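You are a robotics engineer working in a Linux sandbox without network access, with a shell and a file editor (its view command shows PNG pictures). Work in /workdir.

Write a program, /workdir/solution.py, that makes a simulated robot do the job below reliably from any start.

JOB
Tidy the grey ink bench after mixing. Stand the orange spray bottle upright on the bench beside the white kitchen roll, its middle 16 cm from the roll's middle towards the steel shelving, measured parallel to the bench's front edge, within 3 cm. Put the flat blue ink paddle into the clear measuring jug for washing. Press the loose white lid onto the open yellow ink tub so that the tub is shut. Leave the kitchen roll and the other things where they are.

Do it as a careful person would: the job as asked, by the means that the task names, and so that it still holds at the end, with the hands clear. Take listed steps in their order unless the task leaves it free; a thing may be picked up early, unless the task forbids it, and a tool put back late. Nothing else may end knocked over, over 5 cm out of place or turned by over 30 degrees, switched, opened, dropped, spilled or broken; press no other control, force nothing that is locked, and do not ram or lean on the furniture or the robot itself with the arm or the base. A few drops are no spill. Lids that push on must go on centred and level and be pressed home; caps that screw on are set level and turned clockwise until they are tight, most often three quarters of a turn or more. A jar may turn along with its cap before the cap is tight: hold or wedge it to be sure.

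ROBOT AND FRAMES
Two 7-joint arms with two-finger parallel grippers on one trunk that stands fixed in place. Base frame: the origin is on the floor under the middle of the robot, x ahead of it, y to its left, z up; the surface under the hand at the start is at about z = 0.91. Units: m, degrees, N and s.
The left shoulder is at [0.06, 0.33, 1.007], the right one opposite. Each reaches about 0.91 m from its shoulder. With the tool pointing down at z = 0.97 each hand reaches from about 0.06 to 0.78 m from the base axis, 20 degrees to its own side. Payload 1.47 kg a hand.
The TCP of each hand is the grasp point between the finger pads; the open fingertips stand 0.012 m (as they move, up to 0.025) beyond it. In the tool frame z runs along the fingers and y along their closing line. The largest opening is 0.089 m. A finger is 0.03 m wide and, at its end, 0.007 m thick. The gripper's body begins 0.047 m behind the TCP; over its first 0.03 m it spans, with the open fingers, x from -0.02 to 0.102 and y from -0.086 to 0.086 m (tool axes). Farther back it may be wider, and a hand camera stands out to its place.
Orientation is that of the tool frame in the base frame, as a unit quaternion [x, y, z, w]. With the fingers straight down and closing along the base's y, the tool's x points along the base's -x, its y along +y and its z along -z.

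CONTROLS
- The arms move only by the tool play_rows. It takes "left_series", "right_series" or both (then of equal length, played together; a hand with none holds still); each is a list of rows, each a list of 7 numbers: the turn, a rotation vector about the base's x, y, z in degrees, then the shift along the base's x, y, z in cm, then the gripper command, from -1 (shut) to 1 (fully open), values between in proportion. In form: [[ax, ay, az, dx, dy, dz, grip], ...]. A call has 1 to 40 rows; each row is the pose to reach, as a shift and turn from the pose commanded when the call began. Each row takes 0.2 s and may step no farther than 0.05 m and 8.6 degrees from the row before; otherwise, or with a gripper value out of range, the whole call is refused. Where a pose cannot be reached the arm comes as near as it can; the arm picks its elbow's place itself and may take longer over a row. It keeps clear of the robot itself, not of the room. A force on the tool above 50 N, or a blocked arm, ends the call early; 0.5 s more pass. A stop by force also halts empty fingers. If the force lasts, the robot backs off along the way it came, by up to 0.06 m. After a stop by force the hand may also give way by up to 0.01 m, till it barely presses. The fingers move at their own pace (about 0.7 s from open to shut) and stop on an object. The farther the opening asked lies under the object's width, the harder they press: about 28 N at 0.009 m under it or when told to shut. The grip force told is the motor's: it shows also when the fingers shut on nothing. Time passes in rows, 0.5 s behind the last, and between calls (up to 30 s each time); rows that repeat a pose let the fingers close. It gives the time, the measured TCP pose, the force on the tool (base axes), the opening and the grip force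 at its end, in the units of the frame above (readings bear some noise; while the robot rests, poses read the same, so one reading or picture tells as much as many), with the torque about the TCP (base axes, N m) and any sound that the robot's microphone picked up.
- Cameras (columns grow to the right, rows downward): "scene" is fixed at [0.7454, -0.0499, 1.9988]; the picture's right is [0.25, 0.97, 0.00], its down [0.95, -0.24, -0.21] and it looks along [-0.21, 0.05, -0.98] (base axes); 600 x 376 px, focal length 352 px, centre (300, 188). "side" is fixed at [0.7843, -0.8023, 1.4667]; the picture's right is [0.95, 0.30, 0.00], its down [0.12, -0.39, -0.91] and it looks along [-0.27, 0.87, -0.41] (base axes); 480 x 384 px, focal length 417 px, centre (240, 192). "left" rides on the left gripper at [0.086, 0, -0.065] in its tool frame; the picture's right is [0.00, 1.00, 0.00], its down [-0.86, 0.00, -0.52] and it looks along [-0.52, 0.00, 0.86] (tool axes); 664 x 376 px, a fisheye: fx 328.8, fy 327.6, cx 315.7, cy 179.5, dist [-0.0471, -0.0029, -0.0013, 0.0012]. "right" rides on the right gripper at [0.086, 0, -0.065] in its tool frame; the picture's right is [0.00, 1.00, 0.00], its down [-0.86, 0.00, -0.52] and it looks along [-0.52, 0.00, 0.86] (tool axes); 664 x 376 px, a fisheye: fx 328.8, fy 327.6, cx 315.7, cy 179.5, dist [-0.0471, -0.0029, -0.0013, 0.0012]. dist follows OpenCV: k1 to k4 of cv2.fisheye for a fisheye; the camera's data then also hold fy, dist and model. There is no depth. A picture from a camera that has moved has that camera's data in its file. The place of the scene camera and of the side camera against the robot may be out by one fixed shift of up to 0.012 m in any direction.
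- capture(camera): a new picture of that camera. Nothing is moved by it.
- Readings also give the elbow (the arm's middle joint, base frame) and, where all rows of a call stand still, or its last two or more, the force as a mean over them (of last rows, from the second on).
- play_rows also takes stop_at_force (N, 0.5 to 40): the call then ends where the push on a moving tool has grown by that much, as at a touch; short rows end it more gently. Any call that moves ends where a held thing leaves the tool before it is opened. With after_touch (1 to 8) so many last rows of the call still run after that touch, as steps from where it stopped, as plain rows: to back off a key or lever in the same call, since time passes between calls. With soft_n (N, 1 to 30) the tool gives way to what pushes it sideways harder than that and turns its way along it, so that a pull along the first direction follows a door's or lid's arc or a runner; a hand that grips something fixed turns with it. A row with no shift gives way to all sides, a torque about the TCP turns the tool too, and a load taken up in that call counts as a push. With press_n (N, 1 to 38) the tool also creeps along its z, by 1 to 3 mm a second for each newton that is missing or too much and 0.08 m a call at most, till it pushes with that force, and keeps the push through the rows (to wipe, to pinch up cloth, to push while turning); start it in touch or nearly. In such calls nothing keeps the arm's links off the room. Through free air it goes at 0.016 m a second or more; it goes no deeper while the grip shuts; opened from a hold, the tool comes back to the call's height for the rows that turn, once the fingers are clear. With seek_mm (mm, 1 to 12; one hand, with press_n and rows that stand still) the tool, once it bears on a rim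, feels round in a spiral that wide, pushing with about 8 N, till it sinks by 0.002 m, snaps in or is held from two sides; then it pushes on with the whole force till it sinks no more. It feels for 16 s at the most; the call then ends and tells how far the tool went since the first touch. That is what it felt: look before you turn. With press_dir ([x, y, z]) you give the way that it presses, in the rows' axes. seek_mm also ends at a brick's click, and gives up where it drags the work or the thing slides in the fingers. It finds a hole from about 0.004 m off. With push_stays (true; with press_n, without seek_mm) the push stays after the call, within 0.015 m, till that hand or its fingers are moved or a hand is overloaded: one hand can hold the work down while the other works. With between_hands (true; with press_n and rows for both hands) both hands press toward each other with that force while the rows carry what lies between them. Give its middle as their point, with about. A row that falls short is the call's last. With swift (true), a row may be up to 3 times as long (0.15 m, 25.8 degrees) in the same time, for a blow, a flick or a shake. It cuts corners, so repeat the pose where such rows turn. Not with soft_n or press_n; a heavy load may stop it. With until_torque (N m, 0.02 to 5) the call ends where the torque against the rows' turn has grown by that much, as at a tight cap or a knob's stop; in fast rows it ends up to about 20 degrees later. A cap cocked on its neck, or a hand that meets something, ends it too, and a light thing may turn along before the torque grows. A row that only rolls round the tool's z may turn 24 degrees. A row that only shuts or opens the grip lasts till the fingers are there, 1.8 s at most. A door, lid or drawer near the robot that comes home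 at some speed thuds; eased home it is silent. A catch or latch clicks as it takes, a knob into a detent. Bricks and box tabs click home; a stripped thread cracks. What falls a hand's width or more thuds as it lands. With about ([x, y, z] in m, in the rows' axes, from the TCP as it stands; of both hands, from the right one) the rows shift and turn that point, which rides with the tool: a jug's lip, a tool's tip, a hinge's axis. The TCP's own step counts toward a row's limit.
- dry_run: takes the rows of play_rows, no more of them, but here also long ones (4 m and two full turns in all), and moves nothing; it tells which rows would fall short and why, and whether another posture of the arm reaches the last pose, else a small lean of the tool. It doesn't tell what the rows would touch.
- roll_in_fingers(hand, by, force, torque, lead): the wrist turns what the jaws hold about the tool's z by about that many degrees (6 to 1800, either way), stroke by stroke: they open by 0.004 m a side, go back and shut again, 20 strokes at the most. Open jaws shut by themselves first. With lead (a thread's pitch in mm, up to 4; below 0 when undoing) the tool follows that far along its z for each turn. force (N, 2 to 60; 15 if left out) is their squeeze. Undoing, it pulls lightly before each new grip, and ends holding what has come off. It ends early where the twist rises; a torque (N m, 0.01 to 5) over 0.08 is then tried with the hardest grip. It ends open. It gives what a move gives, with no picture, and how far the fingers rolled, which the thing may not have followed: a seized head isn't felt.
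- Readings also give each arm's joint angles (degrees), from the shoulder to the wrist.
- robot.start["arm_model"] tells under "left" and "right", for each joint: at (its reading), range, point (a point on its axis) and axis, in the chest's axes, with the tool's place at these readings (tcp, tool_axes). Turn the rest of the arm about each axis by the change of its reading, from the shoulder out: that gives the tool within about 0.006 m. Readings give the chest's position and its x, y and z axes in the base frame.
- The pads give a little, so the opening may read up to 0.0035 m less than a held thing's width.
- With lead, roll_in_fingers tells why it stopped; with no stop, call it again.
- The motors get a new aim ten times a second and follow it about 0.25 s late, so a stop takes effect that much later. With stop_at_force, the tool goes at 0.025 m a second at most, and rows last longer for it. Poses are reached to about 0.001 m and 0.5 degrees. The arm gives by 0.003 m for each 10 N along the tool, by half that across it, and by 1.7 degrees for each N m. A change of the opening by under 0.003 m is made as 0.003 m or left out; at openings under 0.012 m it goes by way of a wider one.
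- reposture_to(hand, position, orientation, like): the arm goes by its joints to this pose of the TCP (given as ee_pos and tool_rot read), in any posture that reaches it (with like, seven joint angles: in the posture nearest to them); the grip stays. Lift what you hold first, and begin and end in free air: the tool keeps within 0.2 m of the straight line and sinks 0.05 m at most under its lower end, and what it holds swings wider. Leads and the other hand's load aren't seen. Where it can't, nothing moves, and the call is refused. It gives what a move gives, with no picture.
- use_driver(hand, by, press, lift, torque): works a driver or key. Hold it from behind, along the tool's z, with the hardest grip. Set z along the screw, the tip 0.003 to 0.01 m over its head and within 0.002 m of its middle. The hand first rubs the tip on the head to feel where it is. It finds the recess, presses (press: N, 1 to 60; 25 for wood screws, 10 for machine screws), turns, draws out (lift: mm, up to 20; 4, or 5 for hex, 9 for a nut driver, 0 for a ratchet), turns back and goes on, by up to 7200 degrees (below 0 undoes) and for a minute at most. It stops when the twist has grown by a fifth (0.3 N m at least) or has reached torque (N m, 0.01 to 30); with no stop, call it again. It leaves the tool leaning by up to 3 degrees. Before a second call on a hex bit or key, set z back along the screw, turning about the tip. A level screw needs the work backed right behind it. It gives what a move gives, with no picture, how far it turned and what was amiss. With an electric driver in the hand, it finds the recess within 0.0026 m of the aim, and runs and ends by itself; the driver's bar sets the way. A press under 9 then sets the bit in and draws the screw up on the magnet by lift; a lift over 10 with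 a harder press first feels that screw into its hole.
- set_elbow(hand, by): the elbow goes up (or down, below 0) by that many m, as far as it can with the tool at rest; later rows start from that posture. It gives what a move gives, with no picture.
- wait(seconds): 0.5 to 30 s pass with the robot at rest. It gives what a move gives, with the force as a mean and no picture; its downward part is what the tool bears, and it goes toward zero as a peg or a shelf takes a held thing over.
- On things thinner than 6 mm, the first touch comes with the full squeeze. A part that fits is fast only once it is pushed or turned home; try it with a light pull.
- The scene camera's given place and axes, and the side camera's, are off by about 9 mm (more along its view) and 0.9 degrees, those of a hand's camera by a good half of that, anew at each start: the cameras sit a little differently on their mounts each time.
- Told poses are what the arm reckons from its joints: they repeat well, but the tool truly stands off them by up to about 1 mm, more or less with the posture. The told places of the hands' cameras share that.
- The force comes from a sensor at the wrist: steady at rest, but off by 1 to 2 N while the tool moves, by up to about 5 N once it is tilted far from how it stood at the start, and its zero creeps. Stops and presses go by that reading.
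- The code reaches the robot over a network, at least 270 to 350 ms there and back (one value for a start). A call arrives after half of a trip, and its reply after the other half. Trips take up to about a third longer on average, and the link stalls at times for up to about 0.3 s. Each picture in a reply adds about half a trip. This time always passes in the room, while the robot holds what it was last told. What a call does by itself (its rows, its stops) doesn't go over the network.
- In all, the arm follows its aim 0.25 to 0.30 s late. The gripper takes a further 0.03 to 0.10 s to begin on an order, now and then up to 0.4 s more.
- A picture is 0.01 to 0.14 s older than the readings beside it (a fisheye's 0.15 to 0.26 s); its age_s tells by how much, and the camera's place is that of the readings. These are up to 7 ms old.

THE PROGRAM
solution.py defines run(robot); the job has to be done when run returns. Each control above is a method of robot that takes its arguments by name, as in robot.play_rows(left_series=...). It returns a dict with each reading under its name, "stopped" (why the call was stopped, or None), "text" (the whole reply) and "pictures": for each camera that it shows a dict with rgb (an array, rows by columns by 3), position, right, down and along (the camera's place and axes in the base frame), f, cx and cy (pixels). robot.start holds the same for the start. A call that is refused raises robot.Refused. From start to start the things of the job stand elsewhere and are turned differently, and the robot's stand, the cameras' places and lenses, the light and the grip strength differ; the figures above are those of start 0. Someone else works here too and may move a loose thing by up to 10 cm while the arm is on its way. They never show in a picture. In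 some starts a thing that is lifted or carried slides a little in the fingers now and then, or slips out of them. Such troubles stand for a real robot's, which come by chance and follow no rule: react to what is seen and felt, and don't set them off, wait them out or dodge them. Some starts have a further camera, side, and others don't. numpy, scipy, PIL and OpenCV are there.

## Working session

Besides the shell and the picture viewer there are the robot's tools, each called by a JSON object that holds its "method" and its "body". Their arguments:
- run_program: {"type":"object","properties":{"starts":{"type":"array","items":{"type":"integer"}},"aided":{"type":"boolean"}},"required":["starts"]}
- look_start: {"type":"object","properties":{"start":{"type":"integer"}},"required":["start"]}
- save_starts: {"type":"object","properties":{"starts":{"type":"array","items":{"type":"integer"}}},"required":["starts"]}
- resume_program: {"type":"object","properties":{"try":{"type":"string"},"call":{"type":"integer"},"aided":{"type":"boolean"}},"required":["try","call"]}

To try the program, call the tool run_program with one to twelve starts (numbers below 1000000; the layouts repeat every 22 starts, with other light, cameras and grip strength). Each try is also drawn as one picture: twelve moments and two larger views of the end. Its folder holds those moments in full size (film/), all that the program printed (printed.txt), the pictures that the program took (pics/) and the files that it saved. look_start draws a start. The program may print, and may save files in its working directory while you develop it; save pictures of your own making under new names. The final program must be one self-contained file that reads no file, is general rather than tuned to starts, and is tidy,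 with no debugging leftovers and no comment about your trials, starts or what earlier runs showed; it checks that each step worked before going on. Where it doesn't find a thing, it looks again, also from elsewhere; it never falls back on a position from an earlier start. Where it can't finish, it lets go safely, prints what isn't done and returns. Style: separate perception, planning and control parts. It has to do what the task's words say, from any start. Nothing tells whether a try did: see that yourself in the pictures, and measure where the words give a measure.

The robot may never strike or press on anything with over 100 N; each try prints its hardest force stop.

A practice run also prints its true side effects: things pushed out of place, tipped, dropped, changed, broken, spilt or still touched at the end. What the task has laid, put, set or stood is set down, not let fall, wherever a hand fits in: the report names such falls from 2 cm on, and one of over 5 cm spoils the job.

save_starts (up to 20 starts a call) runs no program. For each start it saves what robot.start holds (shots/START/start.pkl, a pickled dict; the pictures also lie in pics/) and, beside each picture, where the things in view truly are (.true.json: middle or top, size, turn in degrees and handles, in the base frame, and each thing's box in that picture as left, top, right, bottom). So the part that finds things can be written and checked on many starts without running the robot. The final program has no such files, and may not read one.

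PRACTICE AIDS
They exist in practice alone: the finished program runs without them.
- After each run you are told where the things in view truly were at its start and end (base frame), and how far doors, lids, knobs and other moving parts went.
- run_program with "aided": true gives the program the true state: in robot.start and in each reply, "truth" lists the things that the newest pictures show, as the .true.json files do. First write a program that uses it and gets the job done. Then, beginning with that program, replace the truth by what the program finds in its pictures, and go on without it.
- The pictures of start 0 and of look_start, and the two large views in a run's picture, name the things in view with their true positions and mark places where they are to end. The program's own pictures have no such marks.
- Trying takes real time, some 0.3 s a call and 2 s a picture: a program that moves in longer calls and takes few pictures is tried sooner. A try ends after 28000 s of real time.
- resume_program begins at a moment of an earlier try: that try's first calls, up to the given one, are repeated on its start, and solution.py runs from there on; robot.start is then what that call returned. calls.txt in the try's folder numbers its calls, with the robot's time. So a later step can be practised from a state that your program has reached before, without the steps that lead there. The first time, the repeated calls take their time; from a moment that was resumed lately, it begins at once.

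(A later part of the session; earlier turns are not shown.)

```bash
cd /workdir; cat src/p4_job.py dev/tail.py dev/runlib.py
```

```text
# =============================================================================
# The job: the three steps, each checked and if need be tried again
# =============================================================================

THINGS = ("bottle", "paddle", "brush", "tub", "roll", "lid", "jug")
STATIONS = (
    (("left", ready_pose("left")), ("right", ready_pose("right"))),
    (("left", reaching((0.58, 0.36, 1.31), 35 * DEG, 15 * DEG)),
     ("right", reaching((0.58, -0.10, 1.31), 48 * DEG, 20 * DEG))),
    (("right", reaching((0.58, -0.32, 1.31), 35 * DEG, -10 * DEG)),
     ("left", reaching((0.58, 0.10, 1.31), 48 * DEG, -20 * DEG))),
    (("left", reaching((0.36, 0.40, 1.31), 30 * DEG, -10 * DEG)),
     ("right", reaching((0.36, 0.0, 1.26), 25 * DEG, 45 * DEG))))
NEEDED_FOR = {"bottle": "roll", "paddle": "jug", "lid": "tub"}
GUARD = 8.0  # a push of so many newtons ends a move close to things


class Hold(NamedTuple):
    """What a hand holds and how, and where that may be put."""
    name: str
    hand: str
    grasp: np.ndarray
    width: float
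    destinations: Options


class Worker:
    """Moves the arms about and keeps the scene true; the steps build on this."""

    def __init__(self, robot):
        self.driver, self.scene = Driver(robot), Scene()
        self.eyes, self.planner = Eyes(self.driver, self.scene), Planner(self.driver, self.scene)
        self.things = self.scene.things
        self.busy = ()

    def go(self, hand, tool, **options):
        self.driver.move({hand: self.planner.route(hand, tool, **options).path})

    def free_hands(self):
        return [hand for hand in HANDS if hand not in self.busy]

    def stand_aside(self, *hands):
        for hand in hands or self.free_hands():
            if norm(place_of(self.driver.pose(hand) - aside_pose(hand))) > 0.01:
                self.go(hand, aside_pose(hand), homing=1.0)

    def tour(self):
        """Views of the whole bench from many sides."""
        views = []
        for station in STATIONS:
            for hand, tool in station:
                with suppress(Setback):
                    self.go(hand, tool)
            views += self.eyes.look(*HANDS)
        self.stand_aside()
        return views + self.eyes.look(*self.eyes.fixed)

    def survey(self):
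        first = [self.eyes.view(*item) for item in self.driver.robot.start["pictures"].items()]
        views = self.tour()
        self.eyes.learn_room(first + views)
        self.eyes.find(views, THINGS)

    def require(self, *names):
        """Make sure that these things are in the scene, looking for them if they are not."""
        if not all(name in self.things for name in names):
            self.eyes.find(self.tour(), [name for name in THINGS if name not in self.busy])
        for name in names:
            if name not in self.things:
                raise Setback(f"the {name} is nowhere to be seen")

    def close_views(self, target, distance=0.24, slants=(0.15, 0.6)):
        """Views of a place from nearby, taken with whichever free hand gets there best."""
        views = []
        for slant in slants:
            routes = {}
            for hand in self.free_hands():
                with suppress(Setback):
                    routes[hand] = self.planner.viewpoint(hand, target, distance, slant)
            if routes:
                hand = min(routes, key=lambda hand: routes[hand].cost)
                self.driver.move({hand: routes[hand].path})
                views += self.eyes.look(hand)
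        return views

    def middle(self, name):
        return transform(self.things[name], SHAPES[name].middle[None])[0]

    def relocate(self, name):
        """Look closely at a thing that is in doubt; it is struck out if it isn't there."""
        views = self.close_views(self.middle(name), 0.3, (0.3, 0.6))
        self.stand_aside()
        views += self.eyes.look(*self.eyes.fixed)
        if self.eyes.review(views, [name])[1]:
            self.eyes.find(views, [name])
        else:
            self.eyes.measure(views, name)

    def confirm(self, *needed, ignore=()):
        """Check with all cameras that things are where they were thought to be and that
        the needed ones show. Gives the views, unless something has been moved."""
        views, before = self.eyes.look(), dict(self.things)
        moved, unsure = self.eyes.review(views, [name for name in before if name not in ignore])
        for name in moved + [name for name in unsure if name in needed]:
            self.relocate(name)
        for name, was in before.items():
            if name not in self.things or displacement(name, was, self.things[name]) > 0.012:
                raise Setback(f"the {name} is not where it was")
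        return views


class Carrier:
    """Takes the bottle or the paddle one stage nearer to where it belongs."""

    def __init__(self, worker):
        self.worker, self.driver, self.eyes = worker, worker.driver, worker.eyes
        self.things, self.transfers = worker.things, Transfers(worker.planner)
        self.hold = None

    def advance(self, name):
        if not self.hold:
            self.pick(name)
        try:
            self.place()
        finally:
            self.notice_loss()

    def pick(self, name):
        self.worker.require(name, NEEDED_FOR[name])
        self.worker.stand_aside()
        _, hand, grasp, path, destinations = self.transfers.plan(name)
        self.driver.grip(hand, APPROACH_OPENING[name])
        self.driver.move({hand: path})
        self.worker.busy = (hand,)
        try:
            self.reach(hand, name, grasp)
        except Setback:
            self.withdraw(hand, name)
            raise
        self.hold = Hold(name, hand, inverse(self.things.pop(name)) @ self.driver.pose(hand),
                         self.driver.opening(hand), destinations)
        self.driver.play({hand: shifted(self.driver.pose(hand), LIFT * Z)}, 0.25)

    def reach(self, hand, name, grasp):
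        """Close in on a thing, correcting by what the hand's camera shows, and grip it."""
        views = self.worker.confirm(name)
        for distance in (BACK_OFF / 2, 0.0):
            if not self.eyes.measure(views, name) and not distance:
                raise Setback(f"the {name} does not show before the hand")
            self.driver.move({hand: backed(self.things[name] @ grasp, distance)}, 0.15,
                             stop_at_force=GUARD)
            views = self.eyes.look(hand)
        self.driver.grip(hand, 0.0)
        if abs(self.driver.opening(hand) - held_width(name, grasp)) > 0.008:
            raise Setback(f"the fingers did not close on the {name} as they should")
        self.eyes.measure(self.eyes.look(hand), name)

    def withdraw(self, hand, name):
        self.driver.grip(hand, APPROACH_OPENING[name])
        self.hold, self.worker.busy = None, ()
        self.driver.play({hand: backed(self.driver.pose(hand), BACK_OFF)}, 0.15, stop_at_force=GUARD)

    def notice_loss(self):
        """Tells whether what was held has slipped out of the fingers."""
        lost = self.hold and self.driver.opening(self.hold.hand) < 0.55 * self.hold.width
        if lost:
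            self.hold, self.worker.busy = None, ()
        return lost

    def regard(self, views):
        """Update how the thing sits in the fingers; gives the thing's pose."""
        if self.notice_loss():
            raise Setback("what was held has slipped out of the fingers")
        name, hand, grasp = self.hold[:3]
        self.hold = self.hold._replace(grasp=self.eyes.grasp_seen(views, hand, name, grasp))
        return self.driver.pose(hand) @ inverse(self.hold.grasp)

    def place(self):
        name, hand = self.hold[:2]
        self.regard(self.eyes.look(hand, *self.eyes.fixed))
        self.worker.require(NEEDED_FOR[name])
        way, goal = self.transfers.way_to_place(hand, name, self.hold.grasp, self.hold.destinations)
        self.driver.move({hand: way.path}, 0.6)
        planned = self.hold.grasp
        try:
            self.regard(self.worker.confirm(NEEDED_FOR[name]))
        except Setback:
            if self.hold and NEEDED_FOR[name] in self.things:
                self.hold = self.hold._replace(destinations=self.transfers.destinations(name))
            raise
        if displacement(name, inverse(planned), inverse(self.hold.grasp)) > 0.03:
            raise Setback(f"the {name} has shifted in the fingers")
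        self.lower(goal)
        self.things[name] = self.driver.pose(hand) @ inverse(self.hold.grasp)
        self.withdraw(hand, name)

    def lower(self, goal):
        """Set the thing down from above, and take it up again unless it rests as planned."""
        name, hand = self.hold[:2]
        tool = goal @ self.hold.grasp
        above = shifted(tool, (self.driver.pose(hand) - tool)[2, 3] * Z)
        self.driver.move({hand: above}, 0.3)
        touched = self.driver.touch(hand, tool, beyond=0.015 if name == "bottle" else 0.003)
        resting = self.regard(self.eyes.look(hand, *self.eyes.fixed))
        if displacement(name, goal, resting) > 0.02 or not (touched or name == "paddle"):
            self.driver.move({hand: above}, 0.25)
            raise Setback(f"the {name} did not come to rest as planned")


class Closer:
    """Brings the lid onto the tub and presses it home."""

    def __init__(self, worker):
        self.worker, self.driver, self.eyes = worker, worker.driver, worker.eyes
        self.things, self.lidding = worker.things, Lidding(worker.planner)
        self.snapped = False

    def advance(self, _):
        self.worker.require("lid", "tub")
        self.worker.stand_aside()
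        if self.centred():
            self.press()
            return
        clamp = self.lidding.clamp()
        slide = place_of(clamp.lid - self.things["lid"])
        if norm(slide) > 0.001:
            self.slide(slide)
        else:
            self.bring(clamp)

    def centred(self):
        lid, tub = self.things["lid"], self.things["tub"]
        return raised(lid) and norm(place_of(lid - tub)[:2]) < 0.004

    def put_finger(self, slide):
        """Set one hand's shut fingers on the middle of the lid; gives that hand."""
        top = place_of(self.things["lid"]) + LID_HEIGHT * Z
        hand, tools = self.lidding.best_finger(top, top + slide)
        self.driver.grip(hand, 0.0)
        self.driver.move({hand: self.lidding.way_to_finger(hand, tools, slide)})
        if not self.driver.touch(hand, shifted(self.driver.pose(hand), -0.05 * Z)):
            self.lift_finger(hand)
            raise Setback("the fingers did not meet the lid")
        return hand

    def lift_finger(self, hand):
        self.driver.move({hand: shifted(self.driver.pose(hand), 0.06 * Z)}, 0.4)

    def slide(self, slide):
        hand = self.put_finger(slide)
        self.driver.press(hand, 6.0, slide)
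        self.lift_finger(hand)
        self.things["lid"] = shifted(self.things["lid"], slide)
        self.worker.relocate("lid")

    def press(self):
        hand = self.put_finger(0 * Z)
        self.snapped = self.driver.press(hand, 24.0) or self.driver.press(hand, 34.0)
        self.lift_finger(hand)
        if not self.snapped:
            raise Setback("the lid did not snap home")

    def spread(self, lid, rise=0.0, pace=0.15, **options):
        """Bring both hands to just outside the edge of a lid."""
        self.driver.move({hand: clamp_pose(hand, shifted(lid, rise * Z), CLAMP_RADIUS + CLAMP_PLAY)
                          for hand in HANDS}, pace, **options)

    def bring(self, clamp):
        for hand in HANDS:
            self.driver.grip(hand, CLAMP_OPENING)
            self.driver.move({hand: self.lidding.way_to_clamp(hand, clamp)})
        self.worker.busy = HANDS
        try:
            self.eyes.measure(self.worker.confirm("lid"), "lid")
            lid = pose(place_of(self.things["lid"]), axes_of(clamp.lid))
            self.spread(lid, 0.09)
            self.spread(lid, stop_at_force=GUARD)
            self.take(lid)
            self.deliver(clamp)
        finally:
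            self.worker.busy = ()
            lid = self.driver.clamped()[0]
            self.spread(lid)
            self.spread(lid, 0.08, 0.4)

    def take(self, lid):
        self.driver.tare()
        self.driver.move({hand: clamp_pose(hand, lid, CLAMP_RADIUS + 0.001) for hand in HANDS}, 0.06)
        for _ in range(4):
            self.driver.carry(lid)
            if self.driver.squeeze() > 0.7 * SQUEEZE:
                return
        raise Setback("the hands did not close on the lid")

    def deliver(self, clamp):
        start = self.driver.clamped()[0]
        aloft = at_height(start, CARRY_HEIGHT)
        over = at_height(pose(place_of(self.things["tub"]), axes_of(clamp.tub)), CARRY_HEIGHT)
        self.driver.carry(aloft, 0.3)
        self.driver.carry(line(aloft, over, 8), 0.4)
        self.driver.carry(over)
        views = self.eyes.look(*HANDS)
        for view in views:
            view.hide(SHAPES["lid"], self.driver.clamped()[0])
        if not self.eyes.measure(views, "tub"):
            self.driver.carry(line(over, aloft, 8), 0.4)
            self.driver.carry(start, 0.2)
            self.things.pop("tub")
            raise Setback("the tub does not show under the lid")
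        over = pose(place_of(self.things["tub"]), axes_of(clamp.tub))
        self.driver.carry(at_height(over, TUB_HEIGHT + 0.004), 0.1)
        self.driver.carry(at_height(over, TUB_HEIGHT + 0.004))
        self.driver.carry(at_height(over, LID_SEAT + 0.002), 0.04)
        self.things["lid"] = at_height(over, LID_SEAT)


class Job:
    """Goes through the steps in their order and tells what is left undone."""

    ROUNDS = 8

    def __init__(self, robot):
        self.worker = Worker(robot)
        self.things = self.worker.things
        self.carrier, self.closer = Carrier(self.worker), Closer(self.worker)
        self.steps = (
            ("bottle", self.carrier, self.bottle_stands, "stand the bottle beside the roll"),
            ("paddle", self.carrier, self.paddle_is_in, "put the paddle into the jug"),
            ("lid", self.closer, self.tub_is_shut, "press the lid onto the tub"))

    def bottle_stands(self):
        bottle = self.things["bottle"]
        return (bottle[2, 0] > np.cos(10 * DEG)
                and norm(place_of(bottle) - bottle_goal(self.worker.scene)) < 0.022)

    def paddle_is_in(self):
        ends = transform(self.things["paddle"], PADDLE_HALF * np.array([X, -X]))
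        ends = seen_from(self.things["jug"], ends)
        low, high = ends[np.argsort(ends[:, 2])]
        return norm(low[:2]) < JUG_RADIUS and low[2] < 0.04 and high[2] > JUG_HEIGHT

    def tub_is_shut(self):
        return self.closer.snapped and self.closer.centred()

    def is_done(self, name, done):
        return name in self.things and NEEDED_FOR[name] in self.things and done()

    def work_on(self, name, doer, done):
        for _ in range(self.ROUNDS):
            if self.is_done(name, done):
                return
            try:
                doer.advance(name)
                self.worker.stand_aside()
                self.worker.relocate(name)
            except Setback as setback:
                print(f"{name}: {setback}")

    def run(self):
        self.worker.survey()
        for name, doer, done, _ in self.steps:
            self.work_on(name, doer, done)
        self.worker.stand_aside()
        undone = [words for name, _, done, words in self.steps if not self.is_done(name, done)]
        print("Not done: " + "; ".join(undone) if undone else "The bench is tidy.")


def run(robot):
    Job(robot).run()


# ---- dev only ----
import time, pickle, traceback
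np.set_printoptions(precision=4, suppress=True, linewidth=200)
_N={'small spray bottle':'bottle','blue ink paddle':'paddle','measuring jug':'jug','yellow ink tub':'tub','yellow ink tub lid':'lid','kitchen roll':'roll','scrubbing brush':'brush'}
_T={}; _L=open('log.txt','w'); _V=[]; _S={'n':0,'d':None,'depth':0}
def _log(*a):
    print('%3d %6.1f'%(_S['n'],_S['d'].reply['time_s'] if _S['d'] else 0),' '*_S['depth'],*a,file=_L,flush=True)
class _Spy:
    def __init__(s,r): s._r=r; s.start=r.start; s.Refused=r.Refused; s._note(r.start)
    def _note(s,rep):
        for t in rep.get('truth',[]) or []:
            if t['name'] in _N:
                n=_N[t['name']]; c=np.array(t['centre'])
                if n=='jug': a=t['yaw']*DEG; c=c-0.015*np.array([np.cos(a),np.sin(a),0])
                _T[n]=(c,t['yaw'],t['tilt'],_S['n'])
    def __getattr__(s,k):
        f=getattr(s._r,k)
        def g(**kw):
            rep=f(**kw); _S['n']+=1; s._note(rep)
            ex={q:str(v)[:150] for q,v in rep.items() if q=='heard' or 'reach' in q or (q=='stopped' and v)}
            if ex: _log('   !',k,ex)
            return rep
        return g
def _err(n,W):
    if n not in _T: return ''
    c=transform(W,SHAPES[n].middle[None])[0]
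    if n=='jug': c=place_of(W)+0.072*Z
    return 'err%s(age%d)'%(np.round((c-_T[n][0])*1e3,1).tolist(),_S['n']-_T[n][3])
def _pd(p): return '(%.3f %.3f %.3f) yaw%.0f el%.0f'%(*place_of(p),np.arctan2(p[1,0],p[0,0])/DEG,np.arcsin(np.clip(p[2,0],-1,1))/DEG)
def _gd(g): return '(%.3f %.3f %.3f) tilt%.1f cam%+d'%(*place_of(g),np.arcsin(g[0,2])/DEG,np.sign(g[0,0]))
def _wrap(cls,name,after=None,before=None):
    f=getattr(cls,name)
    def g(self,*a,**k):
        if before: _log(name,before(self,*a)); _S['depth']+=1
        t=time.process_time()
        try: r=f(self,*a,**k)
        except Setback as e:
            if before or after: _log(name,'SETBACK',e)
            raise
        finally:
            if before: _S['depth']-=1
        if after:
            o=after(self,r,*a)
            if o: _log(name,'->',o,'[%.1fs]'%(time.process_time()-t))
        return r
    setattr(cls,name,g)
_view=Eyes.view
def _v(self,camera,picture):
    v=_view(self,camera,picture); v.n=_S['n']
    _V.append(dict(n=_S['n'],camera=camera,picture={k:x for k,x in picture.items() if k!='rgb'},reply={k:x for k,x in self.driver.reply.items() if k not in('pictures','truth','arm_model','text')},truth=dict(_T),things=dict(self.scene.things)))
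    return v
Eyes.view=_v
_q=lambda d,h:np.round(d.joints(h)/DEG).astype(int).tolist()
_cert=[]
for _f in('fit_rings','fit_outline'):
    def _mk(f):
        def g(*a,**k):
            r=f(*a,**k); _cert.append(None if r[1] is None else round(float(r[1]),2)); return r
        return g
    globals()[_f]=_mk(globals()[_f])
_chk=Eyes.check; _C={}
def _c(self,views,name,known):
    r=_chk(self,views,name,known); _C[name[:3]]=None if r[1] is None else round(float(r[1]),2); return r
Eyes.check=_c
def _rev(s,r,v,n):
    o='%s %s'%(r,dict(_C)); _C.clear(); return o.replace("'",'')
_wrap(Eyes,'find',lambda s,r,v,names:' '.join('%s %s'%(n,_err(n,s.scene.things[n]) if n in s.scene.things else 'MISSING') for n in names))
_wrap(Eyes,'review',_rev)
_wrap(Eyes,'measure',lambda s,r,v,n:'%s %s %s %s %s'%(n,r,_cert[-1],_pd(s.scene.things[n]),_err(n,s.scene.things[n])))
_wrap(Eyes,'grasp_seen',lambda s,r,v,h,n,g:'%s %s was %s cert %s %s w%.4f'%(n,_gd(r),_gd(g),_cert[-1],_err(n,s.driver.pose(h)@inverse(r)),s.driver.opening(h))+' true tilt %s'%(_T.get(n,[0]*3)[2],))
_wrap(Transfers,'plan',lambda s,r,n:'%s c%.1f %s'%(r.hand,r.cost,_gd(r.grasp)))
_wrap(Lidding,'clamp',lambda s,r:_pd(r.lid)+' '+_pd(r.tub))
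_wrap(Driver,'grip',lambda s,r,h,o:'%s %.4f'%(h,s.opening(h)) if o==0 else None)
_wrap(Driver,'touch',lambda s,r,h,e,*a:'%s dz %.1f F%s %s'%(r,(s.pose(h)-e)[2,3]*1e3,s.force(h),_q(s,h)))
_wrap(Driver,'press',lambda s,r,h,*a:'%s %s F%s'%(r,place_of(s.pose(h)),s.force(h)))
_wrap(Driver,'carry',lambda s,r,*a:'%s r%.4f sq%.1f dz%.1f Fz %.1f %.1f'%(_pd(s.clamped()[0]),s.clamped()[1],s.squeeze(),(s.pose('left')-s.pose('right'))[2,3]*1e3,s.force('left')[2],s.force('right')[2]))
_wrap(Worker,'relocate',before=lambda s,n:n)
_wrap(Worker,'tour',before=lambda s:'')
_wrap(Carrier,'pick',before=lambda s,n:n)
_wrap(Carrier,'place',before=lambda s:'')
_wrap(Carrier,'lower',before=lambda s,g:_pd(g))
for _m in('slide','press','bring'): _wrap(Closer,_m,before=lambda s,*a:'')
_mv=Driver.move
def _m2(self,paths,*a,**k):
    pred={h:self.arms[h].follow(self.joints(h),p.reshape(1,-1,4,4))[0][0,-1] for h,p in paths.items() if p.ndim==3 and len(p)>10}
    try: _mv(self,paths,*a,**k)
    finally:
        for h,q in pred.items():
            dq=np.abs(q-self.joints(h)).max()/DEG
            if dq>8: _log('   joints off by %.0f'%dq,h,_q(self,h),np.round(q/DEG).astype(int).tolist())
Driver.move=_m2
def run(robot):
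    job=Job(_Spy(robot)); _S['d']=job.worker.driver
    try: job.run()
    except Exception: traceback.print_exc(); _log(traceback.format_exc())
    finally:
        sc=job.worker.scene
        pickle.dump(dict(views=_V,mounts=job.worker.eyes.mounts,room=(sc.front,sc.wall,sc.end),start={k:v for k,v in robot.start.items() if k!='pictures'}),open('dev.pkl','wb'))
        _log('END',{n:_pd(p) for n,p in sc.things.items() if n in('bottle','paddle','lid','roll')},'cpu %.0f'%time.process_time())
from data import *
class Run:
    def __init__(s,name):
        s.f='/workdir/runs/'+name; s.D=pickle.load(open(s.f+'/dev.pkl','rb')); s.V=s.D['views']
        files=[p for p in sorted(glob.glob(s.f+'/pics/*.png'),key=lambda p:int(os.path.basename(p).split('_')[0])) if not os.path.basename(p).startswith('000')]
        k=0
        for v in s.V:
            if v['n']==0: v['file']=s.f+'/pics/000_%s.png'%v['camera']
            else: v['file']=files[k]; k+=1; assert v['camera'] in v['file']
        r=R(); r.start=dict(s.D['start'],pictures={v['camera']:None for v in s.V}); s.d=Driver(r); s.sc=Scene(); s.sc.front,s.sc.wall,s.sc.end=s.D['room']
    def at(s,*ns): return [v for v in s.V if v['n'] in ns]
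    def view(s,v):
        s.d.reply=v['reply']; p=dict(v['picture'],rgb=cv2.imread(v['file'])[...,::-1])
        w=View(v['camera'],p,allballs(s.d),s.D['mounts'].get(v['camera'],np.eye(4))); w.rec=v; w.n=v['n']; return w
    def views(s,*ns): return [s.view(v) for v in s.at(*ns)]
def draw(v,name,W,col=(0,255,0),im=None):
    im=v.rgb.copy() if im is None else im
    if name in RINGS: pts=np.vstack([circle(60)*r+h*Z for r,h in RINGS[name]])
    else: pts=rim_points(v,SHAPES[name],W)
    if len(pts):
        for p in v.project(transform(W,pts)): cv2.circle(im,(int(round(p[0])),int(round(p[1]))),1,col,-1)
    return im
if __name__=='__main__':
    ims=[]
    for a in sys.argv[2:]:
        r,ns=a.split(':'); r=Run(r)
        for v in r.at(*map(int,ns.split(','))):
            im=cv2.imread(v['file'])[...,::-1].copy(); cv2.putText(im,'%d %s'%(v['n'],v['camera']),(5,15),0,0.5,(255,255,0),1); ims.append(im)
    sheet(ims,int(sys.argv[1]))
```

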